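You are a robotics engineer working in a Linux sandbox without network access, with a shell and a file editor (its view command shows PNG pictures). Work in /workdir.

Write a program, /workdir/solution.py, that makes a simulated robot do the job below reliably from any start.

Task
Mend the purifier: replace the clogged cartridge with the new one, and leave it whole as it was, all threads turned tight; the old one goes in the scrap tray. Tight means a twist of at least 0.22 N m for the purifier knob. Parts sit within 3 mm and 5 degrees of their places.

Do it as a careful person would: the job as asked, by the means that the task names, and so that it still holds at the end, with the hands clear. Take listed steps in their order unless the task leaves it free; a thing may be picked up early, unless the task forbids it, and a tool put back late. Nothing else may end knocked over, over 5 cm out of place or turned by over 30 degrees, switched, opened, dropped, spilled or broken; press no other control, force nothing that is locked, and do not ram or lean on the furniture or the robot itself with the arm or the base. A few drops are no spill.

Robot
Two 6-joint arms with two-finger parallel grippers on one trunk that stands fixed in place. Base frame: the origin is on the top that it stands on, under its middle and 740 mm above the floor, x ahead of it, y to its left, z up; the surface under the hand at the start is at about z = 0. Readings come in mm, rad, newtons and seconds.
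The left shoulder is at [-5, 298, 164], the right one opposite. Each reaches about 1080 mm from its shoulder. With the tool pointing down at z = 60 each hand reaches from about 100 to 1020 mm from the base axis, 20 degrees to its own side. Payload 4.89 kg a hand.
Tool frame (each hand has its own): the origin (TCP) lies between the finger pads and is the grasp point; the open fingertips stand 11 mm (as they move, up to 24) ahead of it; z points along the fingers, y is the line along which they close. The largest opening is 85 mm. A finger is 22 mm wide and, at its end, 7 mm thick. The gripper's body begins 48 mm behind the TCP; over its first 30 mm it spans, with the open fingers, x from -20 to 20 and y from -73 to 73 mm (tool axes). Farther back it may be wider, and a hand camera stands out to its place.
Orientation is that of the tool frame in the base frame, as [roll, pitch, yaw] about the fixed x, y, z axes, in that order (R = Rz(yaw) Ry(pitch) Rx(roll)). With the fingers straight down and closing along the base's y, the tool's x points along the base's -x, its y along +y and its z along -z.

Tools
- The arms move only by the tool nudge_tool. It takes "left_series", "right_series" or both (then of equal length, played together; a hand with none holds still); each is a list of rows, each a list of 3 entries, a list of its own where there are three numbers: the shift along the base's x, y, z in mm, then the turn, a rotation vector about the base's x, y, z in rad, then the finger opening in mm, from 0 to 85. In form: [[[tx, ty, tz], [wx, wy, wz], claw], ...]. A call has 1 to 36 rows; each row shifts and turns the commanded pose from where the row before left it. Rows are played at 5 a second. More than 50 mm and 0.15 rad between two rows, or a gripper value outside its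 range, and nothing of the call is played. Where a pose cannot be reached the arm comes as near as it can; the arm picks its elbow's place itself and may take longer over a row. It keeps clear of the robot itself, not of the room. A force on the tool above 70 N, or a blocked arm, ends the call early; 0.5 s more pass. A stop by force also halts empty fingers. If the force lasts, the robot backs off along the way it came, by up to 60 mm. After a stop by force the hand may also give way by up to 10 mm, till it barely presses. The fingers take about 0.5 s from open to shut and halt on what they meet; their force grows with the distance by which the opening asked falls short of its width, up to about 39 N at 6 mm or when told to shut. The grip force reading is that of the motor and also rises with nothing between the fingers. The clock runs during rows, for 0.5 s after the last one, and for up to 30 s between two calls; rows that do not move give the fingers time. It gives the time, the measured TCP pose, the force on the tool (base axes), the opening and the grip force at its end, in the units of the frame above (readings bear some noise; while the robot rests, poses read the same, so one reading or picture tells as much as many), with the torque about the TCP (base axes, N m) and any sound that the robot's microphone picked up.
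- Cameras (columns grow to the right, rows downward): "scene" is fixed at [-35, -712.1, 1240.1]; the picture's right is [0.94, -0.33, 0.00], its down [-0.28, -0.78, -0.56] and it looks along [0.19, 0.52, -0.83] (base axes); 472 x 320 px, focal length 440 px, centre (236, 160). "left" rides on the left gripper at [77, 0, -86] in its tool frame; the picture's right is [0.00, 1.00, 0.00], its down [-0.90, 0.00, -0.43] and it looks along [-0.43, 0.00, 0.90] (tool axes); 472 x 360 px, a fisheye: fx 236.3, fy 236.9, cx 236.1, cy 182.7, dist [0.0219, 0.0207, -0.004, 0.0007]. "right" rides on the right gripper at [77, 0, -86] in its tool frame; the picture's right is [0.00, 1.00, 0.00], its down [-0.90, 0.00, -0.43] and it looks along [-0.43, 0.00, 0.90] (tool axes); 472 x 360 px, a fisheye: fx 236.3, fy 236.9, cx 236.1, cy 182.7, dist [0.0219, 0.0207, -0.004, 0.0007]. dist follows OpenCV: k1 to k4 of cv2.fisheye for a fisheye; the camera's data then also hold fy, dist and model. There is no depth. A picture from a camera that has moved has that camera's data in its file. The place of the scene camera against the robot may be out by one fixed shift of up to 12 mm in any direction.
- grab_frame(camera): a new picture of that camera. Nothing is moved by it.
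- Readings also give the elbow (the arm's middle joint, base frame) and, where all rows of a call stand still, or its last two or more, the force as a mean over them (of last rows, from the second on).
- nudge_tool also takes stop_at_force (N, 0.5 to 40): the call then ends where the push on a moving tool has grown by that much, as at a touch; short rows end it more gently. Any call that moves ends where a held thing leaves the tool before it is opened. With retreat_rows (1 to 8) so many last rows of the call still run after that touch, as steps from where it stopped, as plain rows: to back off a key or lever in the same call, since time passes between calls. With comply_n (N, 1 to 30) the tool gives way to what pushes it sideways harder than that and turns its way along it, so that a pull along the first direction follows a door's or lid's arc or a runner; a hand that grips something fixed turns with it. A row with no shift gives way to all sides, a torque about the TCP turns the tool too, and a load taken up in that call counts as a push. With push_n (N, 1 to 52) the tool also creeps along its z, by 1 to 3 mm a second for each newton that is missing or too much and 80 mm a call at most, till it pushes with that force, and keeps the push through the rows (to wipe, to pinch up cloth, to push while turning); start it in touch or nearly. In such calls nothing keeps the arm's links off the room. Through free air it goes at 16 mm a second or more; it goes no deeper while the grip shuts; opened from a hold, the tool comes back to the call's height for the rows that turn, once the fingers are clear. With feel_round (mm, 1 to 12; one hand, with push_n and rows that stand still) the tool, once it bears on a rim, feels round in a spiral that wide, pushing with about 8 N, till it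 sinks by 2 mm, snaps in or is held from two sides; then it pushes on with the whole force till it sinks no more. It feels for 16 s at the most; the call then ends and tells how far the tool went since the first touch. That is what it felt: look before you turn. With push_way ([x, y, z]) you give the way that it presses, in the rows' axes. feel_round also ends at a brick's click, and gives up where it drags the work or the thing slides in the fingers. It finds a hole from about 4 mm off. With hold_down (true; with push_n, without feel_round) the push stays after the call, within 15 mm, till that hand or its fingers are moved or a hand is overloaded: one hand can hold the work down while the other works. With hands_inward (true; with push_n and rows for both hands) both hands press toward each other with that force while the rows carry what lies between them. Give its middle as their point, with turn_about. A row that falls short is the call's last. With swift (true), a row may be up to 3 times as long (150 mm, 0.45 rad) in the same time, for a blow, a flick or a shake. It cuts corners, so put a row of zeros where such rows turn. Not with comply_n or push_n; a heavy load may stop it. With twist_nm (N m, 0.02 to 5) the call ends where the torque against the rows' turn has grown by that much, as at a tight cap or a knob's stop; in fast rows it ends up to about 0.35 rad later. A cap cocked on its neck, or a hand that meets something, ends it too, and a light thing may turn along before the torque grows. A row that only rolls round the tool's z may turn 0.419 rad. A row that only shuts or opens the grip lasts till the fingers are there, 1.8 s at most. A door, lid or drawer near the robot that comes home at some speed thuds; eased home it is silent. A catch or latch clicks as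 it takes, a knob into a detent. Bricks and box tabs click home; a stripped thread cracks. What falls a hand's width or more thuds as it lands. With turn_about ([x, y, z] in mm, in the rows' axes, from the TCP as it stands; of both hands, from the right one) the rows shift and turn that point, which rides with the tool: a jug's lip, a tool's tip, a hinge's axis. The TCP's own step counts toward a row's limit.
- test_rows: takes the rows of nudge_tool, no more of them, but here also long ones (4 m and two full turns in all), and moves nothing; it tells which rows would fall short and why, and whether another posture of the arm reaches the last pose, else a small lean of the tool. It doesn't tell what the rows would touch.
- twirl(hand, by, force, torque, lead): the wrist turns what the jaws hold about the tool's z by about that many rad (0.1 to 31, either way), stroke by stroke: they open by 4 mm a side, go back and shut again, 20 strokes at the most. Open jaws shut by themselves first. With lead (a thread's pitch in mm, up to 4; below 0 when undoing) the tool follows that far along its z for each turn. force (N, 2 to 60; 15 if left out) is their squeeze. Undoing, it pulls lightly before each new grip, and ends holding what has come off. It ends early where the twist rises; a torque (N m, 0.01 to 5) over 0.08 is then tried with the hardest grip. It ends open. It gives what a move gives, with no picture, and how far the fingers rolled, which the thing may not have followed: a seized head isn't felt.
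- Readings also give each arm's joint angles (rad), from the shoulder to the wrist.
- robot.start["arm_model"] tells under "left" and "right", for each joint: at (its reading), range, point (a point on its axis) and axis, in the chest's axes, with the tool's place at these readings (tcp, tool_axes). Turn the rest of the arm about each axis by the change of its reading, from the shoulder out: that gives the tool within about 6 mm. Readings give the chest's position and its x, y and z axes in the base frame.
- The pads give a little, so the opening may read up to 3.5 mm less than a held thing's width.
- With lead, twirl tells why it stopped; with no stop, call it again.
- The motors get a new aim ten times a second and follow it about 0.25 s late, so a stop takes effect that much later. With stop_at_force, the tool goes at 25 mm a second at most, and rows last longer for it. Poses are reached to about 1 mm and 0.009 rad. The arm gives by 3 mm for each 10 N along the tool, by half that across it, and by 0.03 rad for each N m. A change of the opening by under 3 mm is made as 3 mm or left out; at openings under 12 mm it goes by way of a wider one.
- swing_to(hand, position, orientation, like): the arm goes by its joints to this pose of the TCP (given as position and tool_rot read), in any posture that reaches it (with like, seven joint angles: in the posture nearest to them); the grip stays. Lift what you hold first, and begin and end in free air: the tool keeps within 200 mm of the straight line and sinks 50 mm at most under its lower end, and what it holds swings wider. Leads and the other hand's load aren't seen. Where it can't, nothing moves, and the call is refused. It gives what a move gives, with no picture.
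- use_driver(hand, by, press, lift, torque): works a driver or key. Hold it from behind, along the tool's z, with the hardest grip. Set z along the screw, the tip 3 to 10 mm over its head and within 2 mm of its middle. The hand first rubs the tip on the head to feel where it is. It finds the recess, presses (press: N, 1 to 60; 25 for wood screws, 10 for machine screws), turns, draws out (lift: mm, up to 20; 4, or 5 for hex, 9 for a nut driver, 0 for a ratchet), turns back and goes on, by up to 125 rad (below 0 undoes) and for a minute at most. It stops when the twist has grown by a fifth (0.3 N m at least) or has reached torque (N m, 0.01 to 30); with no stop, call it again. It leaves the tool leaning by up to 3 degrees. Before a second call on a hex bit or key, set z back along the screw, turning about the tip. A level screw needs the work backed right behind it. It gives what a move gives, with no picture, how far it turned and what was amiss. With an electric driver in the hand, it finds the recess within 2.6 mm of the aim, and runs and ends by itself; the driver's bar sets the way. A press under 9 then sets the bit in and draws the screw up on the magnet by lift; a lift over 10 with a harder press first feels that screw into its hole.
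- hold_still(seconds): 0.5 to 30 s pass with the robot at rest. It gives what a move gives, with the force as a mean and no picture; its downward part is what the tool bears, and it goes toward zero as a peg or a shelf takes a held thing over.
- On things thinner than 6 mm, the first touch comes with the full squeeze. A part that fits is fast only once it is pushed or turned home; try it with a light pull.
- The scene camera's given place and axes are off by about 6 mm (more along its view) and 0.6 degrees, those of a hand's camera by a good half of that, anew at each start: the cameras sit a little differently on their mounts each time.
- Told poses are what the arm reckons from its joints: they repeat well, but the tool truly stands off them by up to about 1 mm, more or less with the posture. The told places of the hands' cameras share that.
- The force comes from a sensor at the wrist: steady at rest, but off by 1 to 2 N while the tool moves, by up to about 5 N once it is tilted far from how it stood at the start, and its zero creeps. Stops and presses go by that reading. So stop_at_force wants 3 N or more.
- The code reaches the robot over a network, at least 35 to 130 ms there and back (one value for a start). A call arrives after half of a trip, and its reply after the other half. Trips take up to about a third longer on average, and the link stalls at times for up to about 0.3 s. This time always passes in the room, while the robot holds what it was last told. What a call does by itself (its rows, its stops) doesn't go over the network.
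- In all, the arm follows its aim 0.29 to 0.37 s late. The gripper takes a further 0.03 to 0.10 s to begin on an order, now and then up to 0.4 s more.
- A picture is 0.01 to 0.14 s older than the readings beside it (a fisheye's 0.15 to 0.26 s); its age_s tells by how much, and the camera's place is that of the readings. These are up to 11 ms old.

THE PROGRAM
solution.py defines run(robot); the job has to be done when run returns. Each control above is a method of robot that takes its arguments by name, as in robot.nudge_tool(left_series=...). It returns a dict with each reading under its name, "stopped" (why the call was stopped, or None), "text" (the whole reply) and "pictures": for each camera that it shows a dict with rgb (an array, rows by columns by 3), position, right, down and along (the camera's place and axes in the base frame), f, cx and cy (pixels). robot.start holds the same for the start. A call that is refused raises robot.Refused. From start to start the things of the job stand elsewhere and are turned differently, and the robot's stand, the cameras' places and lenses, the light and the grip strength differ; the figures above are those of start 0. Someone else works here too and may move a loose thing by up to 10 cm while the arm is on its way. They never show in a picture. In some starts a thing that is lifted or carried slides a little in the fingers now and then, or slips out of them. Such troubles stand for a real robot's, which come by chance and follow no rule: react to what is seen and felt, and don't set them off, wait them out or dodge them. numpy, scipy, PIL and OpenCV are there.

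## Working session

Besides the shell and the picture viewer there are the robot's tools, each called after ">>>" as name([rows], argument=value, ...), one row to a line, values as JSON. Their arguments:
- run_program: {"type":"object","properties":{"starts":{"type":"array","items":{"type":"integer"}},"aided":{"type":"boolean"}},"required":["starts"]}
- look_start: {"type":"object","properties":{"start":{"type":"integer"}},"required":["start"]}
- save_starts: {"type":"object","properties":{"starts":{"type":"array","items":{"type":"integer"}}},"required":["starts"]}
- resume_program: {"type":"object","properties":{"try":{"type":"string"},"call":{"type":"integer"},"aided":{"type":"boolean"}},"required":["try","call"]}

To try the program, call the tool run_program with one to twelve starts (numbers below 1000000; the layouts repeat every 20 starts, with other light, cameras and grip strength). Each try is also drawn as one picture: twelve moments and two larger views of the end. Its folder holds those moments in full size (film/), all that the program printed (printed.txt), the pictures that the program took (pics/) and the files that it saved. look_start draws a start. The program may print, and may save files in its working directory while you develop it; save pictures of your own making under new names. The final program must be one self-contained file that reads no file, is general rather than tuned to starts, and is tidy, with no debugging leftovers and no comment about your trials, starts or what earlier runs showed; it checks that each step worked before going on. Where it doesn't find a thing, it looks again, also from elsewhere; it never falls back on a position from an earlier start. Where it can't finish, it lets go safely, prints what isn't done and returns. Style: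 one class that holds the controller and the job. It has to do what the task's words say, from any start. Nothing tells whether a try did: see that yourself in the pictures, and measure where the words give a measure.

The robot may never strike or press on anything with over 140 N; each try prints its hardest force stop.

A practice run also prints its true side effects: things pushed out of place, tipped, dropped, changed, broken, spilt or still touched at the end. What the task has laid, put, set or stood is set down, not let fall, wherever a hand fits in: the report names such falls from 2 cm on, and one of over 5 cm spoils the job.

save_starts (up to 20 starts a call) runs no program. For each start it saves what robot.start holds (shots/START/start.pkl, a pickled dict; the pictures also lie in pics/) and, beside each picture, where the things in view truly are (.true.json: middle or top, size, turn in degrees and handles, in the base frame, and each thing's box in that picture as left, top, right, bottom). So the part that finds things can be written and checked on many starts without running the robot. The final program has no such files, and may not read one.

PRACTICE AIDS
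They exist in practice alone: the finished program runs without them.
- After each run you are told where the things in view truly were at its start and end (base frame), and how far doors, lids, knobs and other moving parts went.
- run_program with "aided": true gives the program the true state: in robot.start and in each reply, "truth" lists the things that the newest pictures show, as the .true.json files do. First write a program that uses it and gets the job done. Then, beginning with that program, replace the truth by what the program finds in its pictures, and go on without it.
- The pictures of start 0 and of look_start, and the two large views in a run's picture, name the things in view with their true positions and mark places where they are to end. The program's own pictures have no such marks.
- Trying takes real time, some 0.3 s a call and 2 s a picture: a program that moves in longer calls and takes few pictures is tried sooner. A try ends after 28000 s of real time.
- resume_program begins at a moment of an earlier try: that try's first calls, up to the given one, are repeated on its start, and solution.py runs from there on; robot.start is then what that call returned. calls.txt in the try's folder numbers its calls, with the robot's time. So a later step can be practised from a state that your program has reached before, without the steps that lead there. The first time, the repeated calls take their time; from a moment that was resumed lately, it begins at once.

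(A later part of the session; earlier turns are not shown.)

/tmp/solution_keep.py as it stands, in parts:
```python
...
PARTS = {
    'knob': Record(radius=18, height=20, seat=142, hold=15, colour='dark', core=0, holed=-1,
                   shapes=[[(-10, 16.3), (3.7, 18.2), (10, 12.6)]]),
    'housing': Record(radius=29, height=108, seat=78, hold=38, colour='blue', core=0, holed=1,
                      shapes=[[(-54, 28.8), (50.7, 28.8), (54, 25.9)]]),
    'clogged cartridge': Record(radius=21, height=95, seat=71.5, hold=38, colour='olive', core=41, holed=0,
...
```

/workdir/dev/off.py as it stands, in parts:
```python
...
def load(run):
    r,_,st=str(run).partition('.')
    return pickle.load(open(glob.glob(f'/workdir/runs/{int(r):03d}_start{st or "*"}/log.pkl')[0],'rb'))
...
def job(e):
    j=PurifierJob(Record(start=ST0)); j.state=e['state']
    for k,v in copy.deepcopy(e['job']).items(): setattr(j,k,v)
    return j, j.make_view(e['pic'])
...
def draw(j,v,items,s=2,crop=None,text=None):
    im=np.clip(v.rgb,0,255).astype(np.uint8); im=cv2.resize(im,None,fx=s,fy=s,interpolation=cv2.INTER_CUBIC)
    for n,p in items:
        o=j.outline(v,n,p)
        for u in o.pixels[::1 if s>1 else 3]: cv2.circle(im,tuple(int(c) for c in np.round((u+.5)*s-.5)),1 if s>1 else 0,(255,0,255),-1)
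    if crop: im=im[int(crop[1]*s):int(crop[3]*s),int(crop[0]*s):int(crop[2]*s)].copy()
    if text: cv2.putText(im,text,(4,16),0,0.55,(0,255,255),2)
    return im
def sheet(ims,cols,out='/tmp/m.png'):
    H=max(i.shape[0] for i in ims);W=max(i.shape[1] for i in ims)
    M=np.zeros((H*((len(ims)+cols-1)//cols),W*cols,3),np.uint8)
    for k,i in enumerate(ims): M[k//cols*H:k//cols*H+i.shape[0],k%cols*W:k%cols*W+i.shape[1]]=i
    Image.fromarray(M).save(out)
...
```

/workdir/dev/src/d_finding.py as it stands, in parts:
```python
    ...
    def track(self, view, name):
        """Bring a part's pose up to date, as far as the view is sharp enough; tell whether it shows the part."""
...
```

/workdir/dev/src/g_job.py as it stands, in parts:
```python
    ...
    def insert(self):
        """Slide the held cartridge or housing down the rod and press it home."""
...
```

>>> run_program(starts=[20,21,22,23,24,25,26,27,28,29,30,31], aided=true)

```text
start 20: the program ran to its end; ended at 700 s after 243 calls; force stops 0; side effects: none; picture: runs/020_start20/film.png
truly, at the start (base frame, mm): new cartridge middle [203.0, -279.0, 48.0], turned 102.0 degrees; purifier housing middle [235.0, -130.0, 78.0], turned -90.0 degrees; purifier knob middle [235.0, -130.0, 142.0], turned -90.0 degrees; scrap tray top [175.0, 227.0, 4.0], turned 120.0 degrees; purifier leaflet middle [556.0, 43.0, 133.0], turned -83.0 degrees
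truly, at the end (base frame, mm): purifier housing middle [235.0, -131.0, 78.0], turned -95.0 degrees; purifier knob middle [235.0, -130.0, 142.0], turned 32.0 degrees; clogged cartridge middle [160.0, 260.0, 52.0], turned -180.0 degrees; scrap tray top [175.0, 227.0, 4.0], turned 120.0 degrees; purifier leaflet middle [556.0, 43.0, 133.0], turned -83.0 degrees
FORCED DROP housing at [192.9   7.3 130.7]
Setback: the housing slipped from the fingers.
FORCED DROP clogged cartridge at [183.5 219.7 123.2]
Setback: the clogged cartridge slipped from the fingers.
FORCED DROP knob at [304.7 -21.8  63.5]
Setback: the knob slipped from the fingers.
The purifier is mended.
cpu 10.2 time 700.0 calls 243

start 21: the program ran to its end; ended at 783 s after 290 calls; force stops 0; side effects: none; picture: runs/020_start21/film.png
truly, at the start (base frame, mm): new cartridge middle [223.0, -220.0, 48.0], turned -175.0 degrees; purifier housing middle [185.0, -130.0, 78.0], turned -90.0 degrees; purifier knob middle [185.0, -130.0, 142.0], turned -90.0 degrees; scrap tray top [161.0, 109.0, 4.0], turned 53.0 degrees; purifier leaflet middle [478.0, 140.0, 133.0], turned -108.0 degrees
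truly, at the end (base frame, mm): purifier housing middle [185.0, -129.0, 78.0], turned -89.0 degrees; purifier knob middle [185.0, -130.0, 142.0], turned 7.0 degrees; clogged cartridge middle [160.0, 115.0, 52.0], turned 25.0 degrees; scrap tray top [161.0, 109.0, 4.0], turned 53.0 degrees; scrap tray middle [161.0, 109.0, 15.0], turned -127.0 degrees
FORCED DROP housing at [ 183.7 -130.2  140. ]
Setback: the housing slipped from the fingers.
FORCED DROP clogged cartridge at [170.9  -6.3 140.1]
Setback: the clogged cartridge slipped from the fingers.
FORCED DROP new cartridge at [ 217.3 -213.5  140.1]
Setback: the new cartridge slipped from the fingers.
The purifier is mended.
cpu 12.7 time 782.9 calls 290

start 22: the program ran to its end; ended at 987 s after 402 calls; force stops 0; side effects: none; picture: runs/020_start22/film.png
truly, at the start (base frame, mm): new cartridge middle [337.0, -324.0, 48.0], turned -69.0 degrees; purifier housing middle [235.0, -80.0, 78.0], turned -90.0 degrees; purifier knob middle [235.0, -80.0, 142.0], turned -90.0 degrees; scrap tray top [299.0, 278.0, 4.0], turned 90.0 degrees; purifier leaflet middle [514.0, 156.0, 133.0], turned -89.0 degrees; scrap tray middle [299.0, 278.0, 15.0], turned -90.0 degrees
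truly, at the end (base frame, mm): purifier housing middle [236.0, -80.0, 78.0], turned -89.0 degrees; purifier knob middle [235.0, -80.0, 142.0], turned 152.0 degrees; clogged cartridge middle [300.0, 270.0, 52.0], turned -90.0 degrees; scrap tray top [299.0, 278.0, 4.0], turned 90.0 degrees; purifier leaflet middle [514.0, 156.0, 133.0], turned -89.0 degrees
FORCED DROP new cartridge at [ 265.2 -149.1  197.1]
Setback: the new cartridge slipped from the fingers.
FORCED DROP knob at [ 161.7 -151.5  106.6]
Setback: the knob slipped from the fingers.
Setback: the fingers met something on the way to the knob.
Setback: the fingers met something on the way to the knob.
Setback: the fingers met something on the way to the knob.
Setback: the fingers met something on the way to the knob.
The purifier is mended.
cpu 16.1 time 987.1 calls 402

start 23: the program ran to its end; ended at 646 s after 211 calls; force stops 0; side effects: none; picture: runs/020_start23/film.png
truly, at the start (base frame, mm): new cartridge middle [294.0, -175.0, 48.0], turned 86.0 degrees; purifier housing middle [235.0, -80.0, 78.0], turned -90.0 degrees; purifier knob middle [235.0, -80.0, 142.0], turned -90.0 degrees; scrap tray top [215.0, 195.0, 4.0], turned 122.0 degrees; purifier leaflet middle [536.0, -34.0, 133.0], turned -70.0 degrees
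truly, at the end (base frame, mm): purifier housing middle [236.0, -80.0, 78.0], turned -90.0 degrees; purifier knob middle [235.0, -80.0, 142.0], turned 43.0 degrees; clogged cartridge middle [217.0, 202.0, 52.0], turned -175.0 degrees; scrap tray top [215.0, 195.0, 4.0], turned 122.0 degrees; purifier leaflet middle [536.0, -34.0, 133.0], turned -70.0 degrees; scrap tray middle [215.0, 195.0, 15.0], turned -58.0 degrees
Setback: the knob slipped from the fingers.
The purifier is mended.
cpu 9.8 time 645.8 calls 211

start 24: the program ran to its end; ended at 415 s after 167 calls; force stops 0; side effects: none; picture: runs/020_start24/film.png
truly, at the start (base frame, mm): new cartridge middle [198.0, -412.0, 48.0], turned 36.0 degrees; purifier housing middle [235.0, -130.0, 78.0], turned -90.0 degrees; purifier knob middle [235.0, -130.0, 142.0], turned -90.0 degrees; scrap tray top [312.0, 156.0, 4.0], turned 93.0 degrees; purifier leaflet middle [555.0, 18.0, 133.0], turned -90.0 degrees; scrap tray middle [312.0, 156.0, 15.0], turned -87.0 degrees
truly, at the end (base frame, mm): purifier housing middle [236.0, -130.0, 78.0], turned -91.0 degrees; purifier knob middle [448.0, -162.0, 13.0], turned 12.0 degrees; clogged cartridge middle [313.0, 157.0, 52.0], turned -90.0 degrees; scrap tray top [312.0, 156.0, 4.0], turned 93.0 degrees; purifier leaflet middle [555.0, 18.0, 133.0], turned -90.0 degrees; scrap tray middle [312.0, 156.0, 15.0], turned -87.0 degrees
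FORCED DROP knob at [ 242.3 -119.6  192.7]
Setback: the knob slipped from the fingers.
Setback: the hand cannot get at the knob.
Setback: the hand cannot get at the knob.
Setback: the hand cannot get at the knob.
Setback: the hand cannot get at the knob.
Setback: the hand cannot get at the knob.
Setback: the hand cannot get at the knob.
Setback: the hand cannot get at the knob.
Setback: the hand cannot get at the knob.
Setback: the hand cannot get at the knob.
Setback: the hand cannot get at the knob.
Setback: the hand cannot get at the knob.
Setback: the hand cannot get at the knob.
Stopped: twelve tries came to nothing. Not done: screw the knob tight, look the work over.
cpu 8.3 time 415.0 calls 167

start 25: the program ran to its end; ended at 656 s after 212 calls; force stops 0; side effects: none; picture: runs/020_start25/film.png
truly, at the start (base frame, mm): new cartridge middle [166.0, -200.0, 48.0], turned -126.0 degrees; purifier housing middle [285.0, -80.0, 78.0], turned -90.0 degrees; purifier knob middle [285.0, -80.0, 142.0], turned -90.0 degrees; scrap tray top [283.0, 277.0, 4.0], turned 71.0 degrees; purifier leaflet middle [658.0, 3.0, 133.0], turned -88.0 degrees
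truly, at the end (base frame, mm): purifier housing middle [284.0, -81.0, 78.0], turned -88.0 degrees; purifier knob middle [285.0, -80.0, 142.0], turned 24.0 degrees; clogged cartridge middle [285.0, 271.0, 52.0], turned -28.0 degrees; scrap tray top [283.0, 277.0, 4.0], turned 71.0 degrees
FORCED DROP clogged cartridge at [248.2  77.  123.3]
Setback: the clogged cartridge slipped from the fingers.
The purifier is mended.
cpu 9.1 time 655.7 calls 212

start 26: the program ran to its end; ended at 644 s after 209 calls; force stops 0; side effects: none; picture: runs/020_start26/film.png
truly, at the start (base frame, mm): new cartridge middle [205.0, -169.0, 48.0], turned -97.0 degrees; purifier housing middle [285.0, -30.0, 78.0], turned -90.0 degrees; purifier knob middle [285.0, -30.0, 142.0], turned -90.0 degrees; scrap tray top [219.0, 173.0, 4.0], turned 78.0 degrees; purifier leaflet middle [547.0, 19.0, 133.0], turned -100.0 degrees
truly, at the end (base frame, mm): purifier housing middle [285.0, -31.0, 78.0], turned -89.0 degrees; purifier knob middle [285.0, -30.0, 142.0], turned 46.0 degrees; clogged cartridge middle [217.0, 179.0, 52.0], turned -166.0 degrees; scrap tray top [219.0, 173.0, 4.0], turned 78.0 degrees; purifier leaflet middle [547.0, 19.0, 133.0], turned -100.0 degrees; scrap tray middle [219.0, 173.0, 15.0], turned -102.0 degrees
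FORCED DROP knob at [356.1  85.1  65. ]
Setback: the knob slipped from the fingers.
The purifier is mended.
cpu 9.2 time 643.5 calls 209

start 27: the program ran to its end; ended at 703 s after 233 calls; force stops 0; side effects: none; picture: runs/020_start27/film.png
truly, at the start (base frame, mm): new cartridge middle [265.0, -168.0, 48.0], turned -90.0 degrees; purifier housing middle [185.0, -80.0, 78.0], turned -90.0 degrees; purifier knob middle [185.0, -80.0, 142.0], turned -90.0 degrees; scrap tray top [201.0, 283.0, 4.0], turned 81.0 degrees; purifier leaflet middle [543.0, 2.0, 133.0], turned -86.0 degrees
truly, at the end (base frame, mm): purifier housing middle [185.0, -79.0, 78.0], turned -91.0 degrees; purifier knob middle [185.0, -80.0, 142.0], turned 106.0 degrees; clogged cartridge middle [199.0, 293.0, 52.0], turned 90.0 degrees; scrap tray top [201.0, 283.0, 4.0], turned 81.0 degrees; purifier leaflet middle [543.0, 2.0, 133.0], turned -86.0 degrees
FORCED DROP knob at [237.9   7.7 126.7]
Setback: the knob slipped from the fingers.
The purifier is mended.
cpu 10.9 time 702.6 calls 233

start 28: the program ran to its end; ended at 411 s after 164 calls; force stops 0; side effects: none; picture: runs/020_start28/film.png
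truly, at the start (base frame, mm): new cartridge middle [186.0, -401.0, 48.0], turned 67.0 degrees; purifier housing middle [285.0, -130.0, 78.0], turned -90.0 degrees; purifier knob middle [285.0, -130.0, 142.0], turned -90.0 degrees; scrap tray top [252.0, 232.0, 4.0], turned 86.0 degrees; purifier leaflet middle [629.0, 45.0, 133.0], turned -103.0 degrees
truly, at the end (base frame, mm): new cartridge middle [144.0, 0.0, 21.0], turned -132.0 degrees; purifier housing middle [195.0, -249.0, 54.0], turned -90.0 degrees; purifier knob middle [142.0, -151.0, 10.0], turned -78.0 degrees; clogged cartridge middle [254.0, 242.0, 52.0], turned -91.0 degrees; scrap tray top [252.0, 232.0, 4.0], turned 86.0 degrees; scrap tray middle [252.0, 232.0, 15.0], turned -94.0 degrees
FORCED DROP new cartridge at [213.9 -61.9 142.7]
Setback: the new cartridge slipped from the fingers.
Setback: the hand cannot get at the new cartridge.
Setback: the hand cannot get at the new cartridge.
Setback: the hand cannot get at the new cartridge.
Setback: the hand cannot get at the new cartridge.
Setback: the hand cannot get at the new cartridge.
Setback: the hand cannot get at the new cartridge.
Setback: the hand cannot get at the new cartridge.
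Setback: the hand cannot get at the new cartridge.
Setback: the hand cannot get at the new cartridge.
Setback: the hand cannot get at the new cartridge.
Stopped: twelve tries came to nothing. Not done: fit the new cartridge, put the housing back, screw the knob tight, look the work over.
cpu 6.1 time 411.3 calls 164

start 29: the program ran to its end; ended at 509 s after 234 calls; force stops 0; side effects: none; picture: runs/020_start29/film.png
truly, at the start (base frame, mm): new cartridge middle [137.0, -231.0, 48.0], turned -102.0 degrees; purifier housing middle [285.0, -30.0, 78.0], turned -90.0 degrees; purifier knob middle [285.0, -30.0, 142.0], turned -90.0 degrees; scrap tray top [263.0, 345.0, 4.0], turned 86.0 degrees; purifier leaflet middle [546.0, 215.0, 133.0], turned -83.0 degrees
truly, at the end (base frame, mm): 
Setback: the housing slipped from the fingers.
FORCED DROP clogged cartridge at [281.5 -26.4 239.4]
Setback: the clogged cartridge slipped from the fingers.
Setback: the knob slipped from the fingers.
Setback: the hand cannot get at the knob.
Setback: the hand cannot get at the knob.
Setback: the hand cannot get at the knob.
Setback: the hand cannot get at the knob.
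Setback: the hand cannot get at the knob.
Setback: the hand cannot get at the knob.
Setback: the hand cannot get at the knob.
Setback: the hand cannot get at the knob.
Setback: the hand cannot get at the knob.
Setback: the hand cannot get at the knob.
Setback: the hand cannot get at the knob.
Stopped: twelve tries came to nothing. Not done: screw the knob tight, look the work over.
cpu 10.2 time 508.7 calls 234

start 30: the program ran to its end; ended at 371 s after 256 calls; force stops 0; side effects: wf old was dropped, not set down; picture: runs/020_start30/film.png
truly, at the start (base frame, mm): new cartridge middle [275.0, -368.0, 48.0], turned -115.0 degrees; purifier housing middle [185.0, -80.0, 78.0], turned -90.0 degrees; purifier knob middle [185.0, -80.0, 142.0], turned -90.0 degrees; scrap tray top [186.0, 185.0, 4.0], turned 88.0 degrees; purifier leaflet middle [539.0, 3.0, 133.0], turned -88.0 degrees
truly, at the end (base frame, mm): new cartridge middle [275.0, -368.0, 48.0], turned -115.0 degrees; purifier housing middle [293.0, 35.0, 54.0], turned -88.0 degrees; purifier knob middle [455.0, 230.0, 17.0], turned 160.0 degrees; clogged cartridge middle [243.0, 25.0, 21.0], turned 0.0 degrees; scrap tray top [185.0, 190.0, 4.0], turned 89.0 degrees; scrap tray middle [185.0, 190.0, 15.0], turned -91.0 degrees; purifier leaflet middle [539.0, 3.0, 133.0], turned -88.0 degrees
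FORCED DROP knob at [210.  -46.2 194.7]
Setback: the knob slipped from the fingers.
FORCED DROP housing at [185.3 -81.2 139.9]
Setback: the housing slipped from the fingers.
FORCED DROP clogged cartridge at [196.5 -11.3 214.7]
Setback: the clogged cartridge slipped from the fingers.
Setback: the hand cannot get at the clogged cartridge.
Setback: the hand cannot get at the clogged cartridge.
Setback: the hand cannot get at the clogged cartridge.
Setback: the hand cannot get at the clogged cartridge.
Setback: the hand cannot get at the clogged cartridge.
Setback: the hand cannot get at the clogged cartridge.
Setback: the hand cannot get at the clogged cartridge.
Setback: the hand cannot get at the clogged cartridge.
Setback: the hand cannot get at the clogged cartridge.
Setback: the hand cannot get at the clogged cartridge.
Setback: the hand cannot get at the clogged cartridge.
Stopped: twelve tries came to nothing. Not done: put the clogged cartridge in the tray, fit the new cartridge, put the housing back, screw the knob tight, look the work over.
cpu 10.4 time 371.2 calls 256

start 31: the program ran to its end; ended at 674 s after 221 calls; force stops 0; side effects: none; picture: runs/020_start31/film.png
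truly, at the start (base frame, mm): new cartridge middle [230.0, -283.0, 48.0], turned -125.0 degrees; purifier housing middle [285.0, -130.0, 78.0], turned -90.0 degrees; purifier knob middle [285.0, -130.0, 142.0], turned -90.0 degrees; scrap tray top [237.0, 196.0, 4.0], turned 122.0 degrees; purifier leaflet middle [577.0, 72.0, 133.0], turned -87.0 degrees
truly, at the end (base frame, mm): purifier housing middle [285.0, -130.0, 78.0], turned 105.0 degrees; purifier knob middle [285.0, -130.0, 142.0], turned 41.0 degrees; clogged cartridge middle [249.0, 207.0, 52.0], turned -91.0 degrees; scrap tray top [237.0, 196.0, 4.0], turned 122.0 degrees; purifier leaflet middle [577.0, 72.0, 133.0], turned -87.0 degrees
FORCED DROP knob at [ 143.5 -151.2   64.8]
Setback: the knob slipped from the fingers.
Setback: the housing slipped from the fingers.
The purifier is mended.
cpu 9.8 time 673.7 calls 221
```

```bash
cd /workdir; for s in 24 28 29 30; do echo "=== $s"; grep -E "^(survey|tray|leaflet)" runs/020_start$s/dev.txt; grep -n -B9 -m1 "cannot get at" runs/020_start$s/dev.txt | cut -c1-220; done
```

```text
=== 24
survey: centre [ 234.6 -128.7    0. ] mount [-0.5 -2.4 -3.7  4.4  1.9  1. ] spout 357.0 new [ 198.2 -409.9   47.5]
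tray (array([312., 160.]), 0.99, 90)
leaflet (array([460.,  28.]), 1.97, 0)
68-   #133 look 29 t368 at [328.  -11.8 116.1  -1.    0. ] w 57.3
69-     HELD [ 0.5  0.  37.6] housing [327.7 -11.3  78.5] ax [  0   0 100] agr 0.68/0.71 fill 1.00 | err [-0.3  0.7  0.5] tilt 0 true in hand [-0.2  0.  38.1]
70-   #137 look 30 t373 at [ 234.9 -129.1  244.2   -1.     0. ] w 57.3
71-     HELD [ 0.5  0.  37.7] housing [ 234.7 -128.7  206.5] ax [  0   0 100] agr 0.79/0.72 fill 1.00 | err [-0.3  1.3  0.5] tilt 0 true in hand [-0.8 -0.4 38.2]
72-   #138 t380 nudge_tool {'stop_at_force': 5} [ 235.3 -129.5  116. ] F [-0.4, -0.6, 1.2] T 0.0 w 57.3  | stopped in row 29 (left hand): touch
73-   #139 t381 nudge_tool {'push_n': 12} [ 235.3 -129.4  116. ] F [-2.5, 3.1, 13.4] T 0.0 w 57.3  | 
74-   #143 look 31 t386 at [ 235.3 -129.5  181.3   -1.    -0. ] w 78.4
75-     seen housing [ 235.  -128.8   78.6] ax [  0   0 100] agr 0.87/0.75 fill 0.97 | err [-1.   1.2  0.6] tilt 0
76-== STEP screw_on t 385.9
77:Setback: the hand cannot get at the knob.
=== 28
survey: centre [ 284.9 -129.6    0. ] mount [ 1.   2.6  2.  -7.2  6.4  2.6] spout 357.0 new [ 186.3 -399.5   47.5]
tray (array([252., 244.]), 1.0, 84)
leaflet (array([536.,  68.]), 1.88, -12)
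64-   #130 look 28 t369 at [181.2 -30.4 150.5  -1.    0. ] w 69.5
65-     seen new cartridge [181.5 -30.6  47.5] ax [  0   0 100] agr 0.77/0.76 fill 1.00 | err [-0.5  1.4 -0.5] tilt 0
66-   #131 t373 nudge_tool {'stop_at_force': 7} [181.3 -31.4  85.2] F [0.1, -0.8, 0.3] T 0.01 w 69.5  | 
67-   #138 look 30 t379 at [181.4 -30.7 110.5  -1.    0. ] w 41.0
68-     HELD [ 0.5 -0.  36.4] new cartridge [181.  -30.2  74.1] ax [ -1   1 100] agr 0.73/0.55 fill 1.00 | err [-1.   1.8  1.1] tilt 0 true in hand [-1.5 -0.2 37.5]
69-FORCED DROP new cartridge at [213.9 -61.9 142.7]
70-Setback: the new cartridge slipped from the fingers.
71-   #144 look 31 t388 at [220.3 -68.  339.9  -1.    0. ] w 60.4
72-     NEWPOSE new cartridge [74.8 60.4 20.8] ax [-75  65  11] agr 0.96/0.50 fill 0.98 | err [-69.2  60.4  -0.2] tilt 90
73:Setback: the hand cannot get at the new cartridge.
=== 29
survey: centre [285.5 -31.1   0. ] mount [-0.9  0.1  1.3 -2.4  3.2  1.9] spout 0.0 new [ 138.7 -232.3   47.5]
tray (array([260., 336.]), 0.77, 90)
leaflet (array([452., 204.]), 1.87, 6)
96-     seen knob [205.   86.6  10. ] ax [  0   0 100] agr 1.00/1.00 fill 1.00 | err [ 1.  -1.4  0. ] tilt 0 hole 0.99
97-   #197 t463 nudge_tool {'stop_at_force': 7} [205.2  86.1  24. ] F [0.5, 0.4, -0.2] T 0.0 w 63.7  | 
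98-   #203 look 43 t468 at [204.9  86.1  49.5  -0.8   0. ] w 35.6
99-     HELD [-0.4 -0.  13.8] knob [205.1  85.9  35.7] ax [  0   0 100] agr 0.81/0.67 fill 1.00 | err [ 1.1 -1.1 -0.3] tilt 0 true in hand [ 1.2 -0.1 13.5]
100-   #204 t470 nudge_tool {} [221.6  62.9  89.9] F [0.3, 0.8, 0.0] T -0.02 w 0.0  | stopped in row 6 (left hand): the held thing left the tool
101-Setback: the knob slipped from the fingers.
102-   #209 look 44 t477 at [ 219.6 -109.9  340.    -1.    -0. ] w 60.3
103-   #212 look 45 t483 at [430.2 109.2 340.2  -0.4   0. ] w 60.3
104-     NEWPOSE knob [ 637.9 -514.4   18.1] ax [96 29  0] agr 0.60/0.50 fill 0.99
105:Setback: the hand cannot get at the knob.
=== 30
survey: centre [185.4 -80.8   0. ] mount [ 0.2 -2.2  3.  -8.  12.2  4.6] spout 357.0 new [ 275.8 -368.2   47.5]
tray (array([188., 192.]), 1.0, 90)
leaflet (array([444.,   8.]), 1.79, 0)
50-   #106 look 22 t326 at [181.7 -75.2 238.7  -1.1  -0.3] w 41.6
51-     HELD [ 6.9  0.  36.6] clogged cartridge [183.7 -78.9 201.7] ax [ -1   2 100] agr 0.82/0.61 fill 1.00 | err [-1.3  1.1  0.7] tilt 0 true in hand [ 5.6  0.5 37.7]
52-   release clogged cartridge [190. 194.  89.] [-2.37, -0.27] axis [-0. -0.  1.]
53-FORCED DROP clogged cartridge at [196.5 -11.3 214.7]
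54-   #108 heard: thud
55-Setback: the clogged cartridge slipped from the fingers.
56-   #113 look 23 t336 at [199.2  -2.7 340.3  -1.    0. ] w 59.9
57-     NEWPOSE housing [293.7  34.   54. ] ax [  0   0 100] agr 0.79/0.85 fill 1.00 | err [ 0.7 -1.   0. ] tilt 0
58-     NEWPOSE clogged cartridge [243.5  23.8  21.2] ax [  1 100  -3] agr 0.77/0.60 fill 0.86 | err [ 0.5 -1.2  0.2] tilt 90
59:Setback: the hand cannot get at the clogged cartridge.
```

```bash
cd /workdir; cat > /tmp/a.py <<'E'
import sys; sys.path.insert(0,'dev')
from off import *
ims=[]
for r in ['20.24','20.28','20.29','20.30']:
    L=load(r); e=L[-1]; j,v=job(e)
    for n in PARTS: j.track(v,n)
    ims.append(draw(j,v,list(j.poses.items()),1.5,None,r))
sheet(ims,2)
E
python3 /tmp/a.py
```

```text
(no output)
```

View /tmp/m.png

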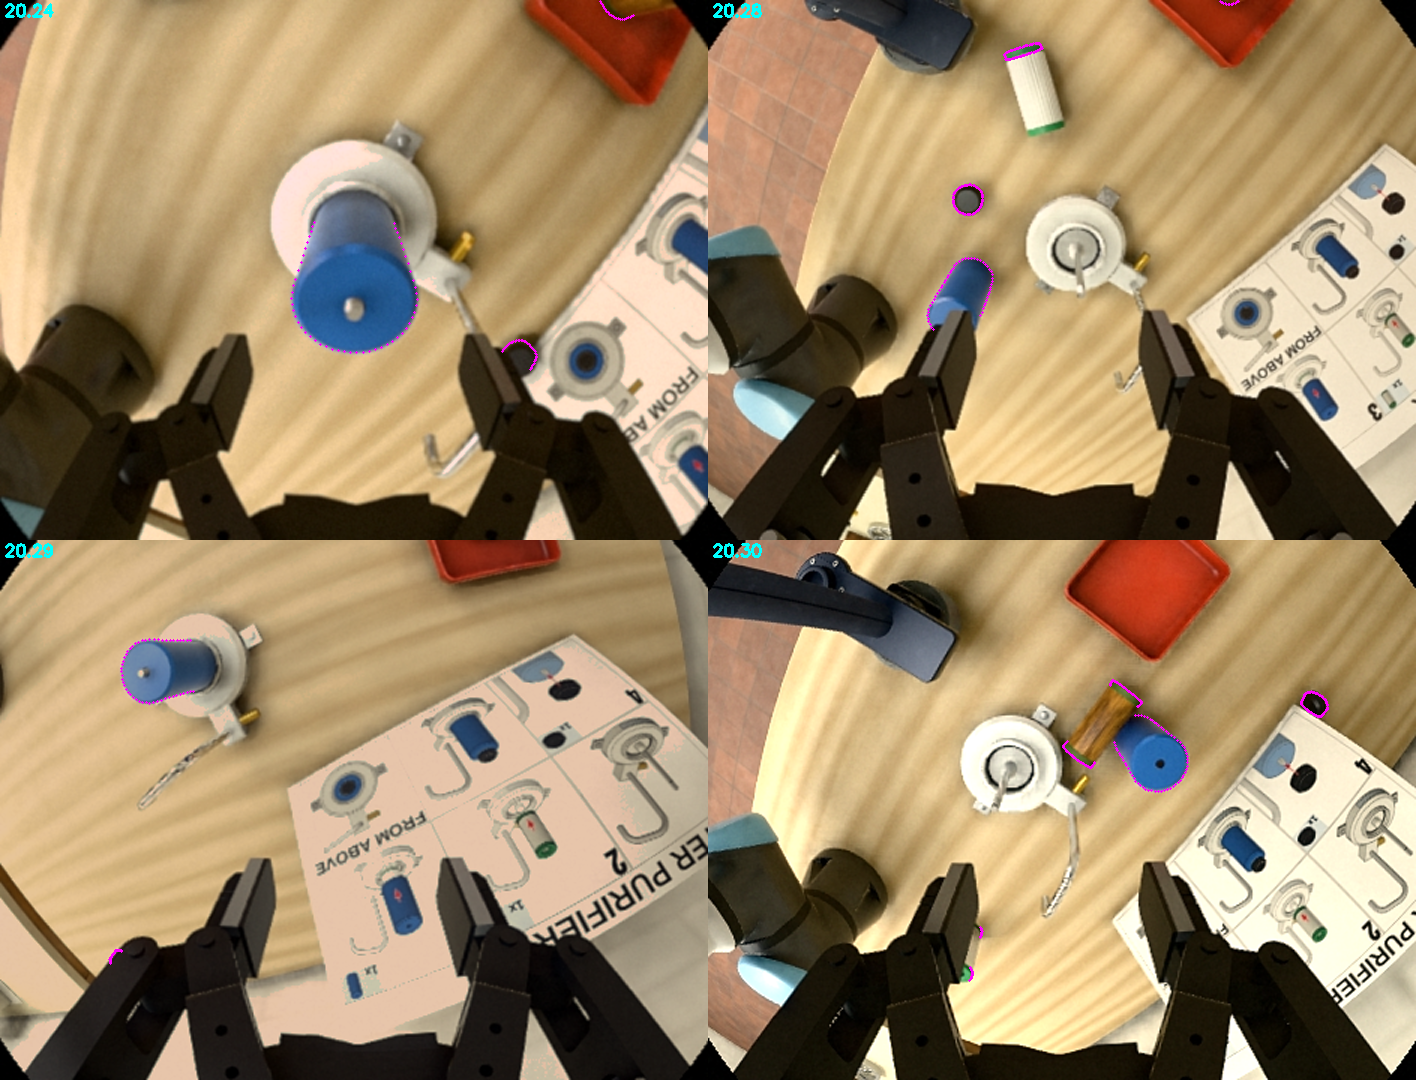

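View /workdir/runs/020_start29/film.png

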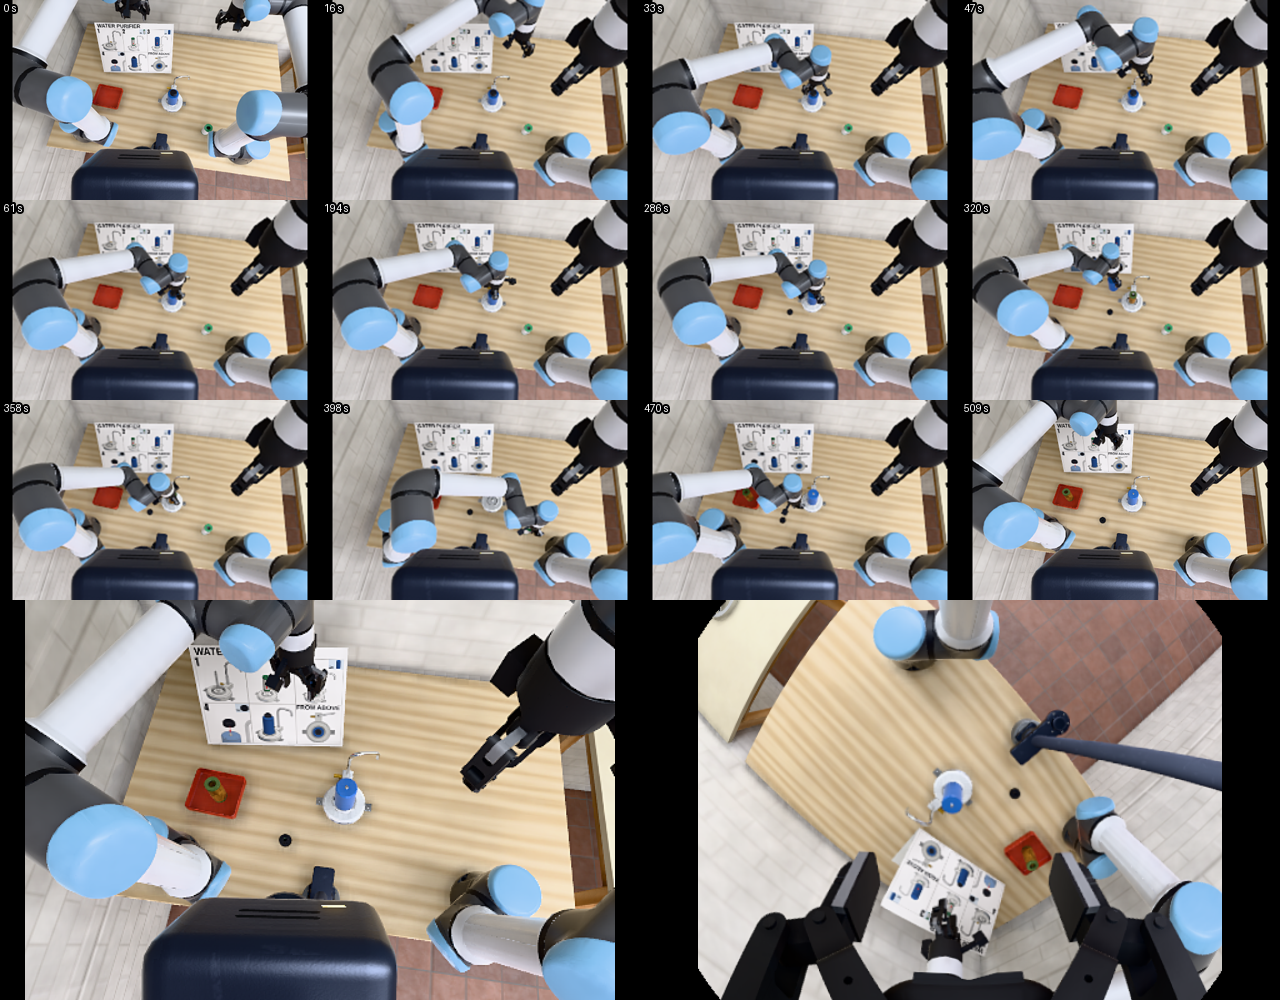

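```bash
cd /workdir; sed -n '/FORCED DROP knob/,/STEP look/p' runs/020_start22/dev.txt | cut -c1-200 | grep -v twirl | head -70
```

```text
FORCED DROP knob at [ 161.7 -151.5  106.6]
Setback: the knob slipped from the fingers.
   #238 look 51 t531 at [ 166.5 -146.8  338.9   -1.1    0. ] w 60.4
     NEWPOSE knob [ 159.2 -125.1   10. ] ax [  0   0 100] agr 0.90/1.00 fill 1.00 | err [0.2 0.9 0. ] tilt 180
   grip knob [ 159. -125.   25.] [0.59, 0.0] open 63.2 tests 1 cpu 0.0
   #243 look 52 t539 at [ 158.8 -124.7  140.6    0.6   -0. ] w 63.6
     NEWPOSE knob [ 159.6 -125.5   10. ] ax [   0    0 -100] agr 0.90/1.00 fill 1.00 | err [0.6 0.5 0. ] tilt 180 hole 0.08
   grip knob [ 155. -128.   27.] [0.59, -0.55] open 63.2 tests 1 cpu 0.1
   #248 look 53 t543 at [ 154.8 -128.8  139.8    0.6   -0.5] w 63.6
     seen knob [ 159.5 -125.9   10. ] ax [   0    0 -100] agr 0.54/1.00 fill 1.00 | err [0.5 0.1 0. ] tilt 180 hole 0.04
   #249 t549 nudge_tool {'stop_at_force': 7} [ 155.1 -128.8   27.3] F [0.1, -0.9, -0.6] T 0.05 w 63.6  | 
   #255 look 55 t555 at [ 137.8 -139.8   71.4    0.6   -0.6] w 35.9
     HELD [ 4.8  0.  19.6] knob [ 142.9 -136.3   52.2] ax [  -4   -3 -100] agr 0.47/0.64 fill 1.00 | err [ 0.9  0.7 -1.8] tilt 180 true in hand [ 4.8  0.  17.5]
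   release knob [311.  49.  29.] [-0.72, -0.6] axis [ 0. -0. -1.]
   #263 look 56 t564 at [310.5  48.9  66.6  -0.7  -0.6] w 35.9
     HELD [ 4.6  0.  19.9] knob [316.3  44.   47.6] ax [  -2    2 -100] agr 0.49/0.62 fill 1.00 | err [ 1.3 -1.  -2.4] tilt 177 true in hand [ 4.6 -0.2 17. ]
   #264 t568 nudge_tool {'stop_at_force': 4} [310.9  48.8  27.1] F [0.4, -1.6, -0.1] T 0.03 w 35.9  | stopped in row 16 (left hand): touch
   #268 look 57 t572 at [310.5  48.8  97.8  -0.7  -0.6] w 56.0
     seen knob [314.9  46.7  10. ] ax [   0    0 -100] agr 0.46/1.00 fill 1.00 hole 0.02
   grip knob [308.  50.  25.] [-0.45, -0.8] open 63.2 tests 1 cpu 0.0
   #273 look 58 t577 at [307.9  49.2 140.1  -0.4  -0.8] w 64.0
     seen knob [315.1  46.   10. ] ax [   0    0 -100] agr 0.54/1.00 fill 1.00 hole 0.03
   #274 t583 nudge_tool {'stop_at_force': 7} [309.6  49.4  24.7] F [-0.2, -2.0, -0.6] T 0.14 w 64.0  | 
   #283 look 60 t591 at [274.9  66.   70.9  -0.5  -0.8] w 35.1
     HELD [ 6.   0.  16.8] knob [282.   62.5  55. ] ax [  -5    2 -100] agr 0.57/0.61 fill 0.93 | err [-1.   0.5 -0. ] tilt 180 true in hand [ 5.2 -0.  17.5]
   release knob [ 255. -235.   27.] [-0.19, 0.72] axis [-1.   0.2  0. ]
   #287 look 61 t598 at [ 255.4 -234.9   64.5   -0.2    0.7] w 35.1
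     HELD [ 5.7  0.  16.1] knob [ 240.8 -232.1   56.1] ax [-98  19  -1] agr 0.77/0.61 fill 0.83 | err [-0.2  0.9  2.1] tilt 93 true in hand [ 4.  -0.9 17.4]
   #288 t602 nudge_tool {'stop_at_force': 4} [ 256.2 -235.2   28.6] F [0.1, 1.2, 1.3] T 0.14 w 35.1  | stopped in row 16 (left hand): touch
   #292 look 62 t606 at [ 255.6 -234.7   98.7   -0.2    0.7] w 56.0
     NEWPOSE knob [ 244.4 -229.6   18.3] ax [-99  17   1] agr 0.86/1.00 fill 0.92 | err [-0.6  0.4  1.3] tilt 88
   grip knob [ 234. -228.   25.] [-0.17, -0.8] open 63.2 tests 1 cpu 0.0
   #297 look 63 t613 at [ 233.5 -227.7  139.8   -0.2   -0.8] w 64.0
     seen knob [ 245.8 -229.9   15.6] ax [-98  19  -7] agr 0.98/1.00 fill 1.00 | err [ 0.8  0.1 -1.4] tilt 88 hole 0.98
   #298 t618 nudge_tool {'stop_at_force': 7} [ 233.2 -231.7   50.2] F [1.1, -2.0, -1.1] T 0.14 w 64.0  | stopped in row 23 (left hand): the arm was blocked (forearm on something outside)
Setback: the fingers met something on the way to the knob.
   grip knob [ 235. -228.   22.] [-3.33, 0.8] open 63.2 tests 1 cpu 0.0
   #306 look 64 t637 at [ 234.4 -226.9  139.7   -3.3    0.8] w 64.0
     seen knob [ 246.3 -230.3   15.4] ax [-98  18  -5] agr 0.80/1.00 fill 1.00 | err [ 1.3 -0.3 -1.6] tilt 88
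   #307 t643 nudge_tool {'stop_at_force': 7} [ 226.1 -232.2   62.8] F [-0.4, -2.1, -2.0] T 0.16 w 64.0  | stopped in row 22 (left hand): the arm was blocked (forearm on something outside)
Setback: the fingers met something on the way to the knob.
   grip knob [ 236. -228.   22.] [-0.18, -0.8] open 63.2 tests 1 cpu 0.0
   #314 look 65 t656 at [ 234.8 -228.2  141.    -0.2   -0.8] w 64.0
     seen knob [ 245.5 -229.6   15.7] ax [-98  17 -11] agr 1.00/1.00 fill 1.00 | err [ 0.5  0.4 -1.3] tilt 88 hole 0.96
   #315 t661 nudge_tool {'stop_at_force': 7} [ 233.7 -231.1   52.3] F [0.6, -1.6, -2.0] T 0.07 w 64.0  | stopped in row 22 (left hand): the arm was blocked (forearm on something outside)
Setback: the fingers met something on the way to the knob.
   grip knob [ 235. -228.   22.] [-3.32, 0.8] open 63.2 tests 1 cpu 0.0
   #323 look 66 t680 at [ 234.1 -229.   139.6   -3.3    0.8] w 64.0
     seen knob [ 246.9 -230.3   15.5] ax [-98  18  -8] agr 0.81/1.00 fill 1.00 | err [ 1.9 -0.3 -1.5] tilt 88
   #324 t685 nudge_tool {'stop_at_force': 7} [ 235.8 -232.6   53.9] F [0.7, -2.1, -0.9] T 0.14 w 64.0  | stopped in row 22 (left hand): the arm was blocked (forearm on something outside)
Setback: the fingers met something on the way to the knob.
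   grip knob [ 240. -229.   24.] [-0.18, -0.55] open 63.2 tests 1 cpu 0.0
   #331 look 67 t698 at [ 239.6 -229.4  140.    -0.2   -0.5] w 64.0
     seen knob [ 245.3 -229.8   15.2] ax [-98  17 -13] agr 1.00/1.00 fill 1.00 | err [ 0.3  0.2 -1.8] tilt 88
   #332 t703 nudge_tool {'stop_at_force': 7} [ 238.1 -228.    23.4] F [1.1, -2.0, 0.0] T 0.1 w 64.0  | 
   #338 look 69 t708 at [ 218.1 -223.3   67.3   -0.2   -0.6] w 33.6
     HELD [-0.4  0.  12.1] knob [ 224.6 -224.5   57.2] ax [-98  18 -12] agr 0.67/0.57 fill 1.00 | err [-0.4  0.5 -0.8] tilt 88 true in hand [-1.2 -0.4 11.6]
   release knob [ 137. -182.   29.] [-3.59, -0.43] axis [ 0.9 -0.4  0. ]
   #342 look 70 t718 at [ 135.8 -184.    67.5   -3.6   -0.4] w 33.6
     HELD [ 0.4 -0.  11.2] knob [ 131.9 -182.1   57.2] ax [ 90 -44   0] agr 0.83/0.57 fill 1.00 | err [ 1.9 -1.1  0.2] tilt 82 true in hand [-1.5 -0.2 12.3]
   #343 t722 nudge_tool {'stop_at_force': 4} [ 136.9 -182.2   27.6] F [-0.1, 1.4, 1.2] T 0.1 w 33.6  | stopped in row 16 (left hand): touch
   #347 look 71 t726 at [ 136.8 -182.3   97.6   -3.6   -0.4] w 56.4
     seen knob [ 134.6 -180.    15.4] ax [ 90 -42 -10] agr 0.91/1.00 fill 1.00 | err [ 1.6  0.  -1.6] tilt 88 hole 0.94
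   grip knob [ 144. -184.   22.] [-0.43, 0.8] open 55.4 tests 1 cpu 0.0
   #352 look 72 t735 at [ 142.7 -185.8  140.2   -0.4    0.8] w 56.4
     seen knob [ 132.8 -178.9   15.3] ax [ 90 -44  -7] agr 0.73/1.00 fill 1.00 | err [-0.2  1.1 -1.7] tilt 88
   #353 t741 nudge_tool {'stop_at_force': 7} [ 143.1 -183.2   22.3] F [-0.3, 2.9, 4.3] T 0.19 w 56.4  | 
   #361 look 74 t750 at [ 173.9 -197.7   65.7   -0.4    0.8] w 33.6
     HELD [-8.   0.  27.8] knob [ 160.9 -191.7   40.5] ax [ 90 -42  -8] agr 0.53/0.64 fill 1.00 | err [ -3.1   1.3 -17.5] tilt 88 true in hand [ 2.1  0.1 13.2]
   release knob [286.  49.  25.] [-0.19, -0.85] axis [-0.  0.  1.]
```

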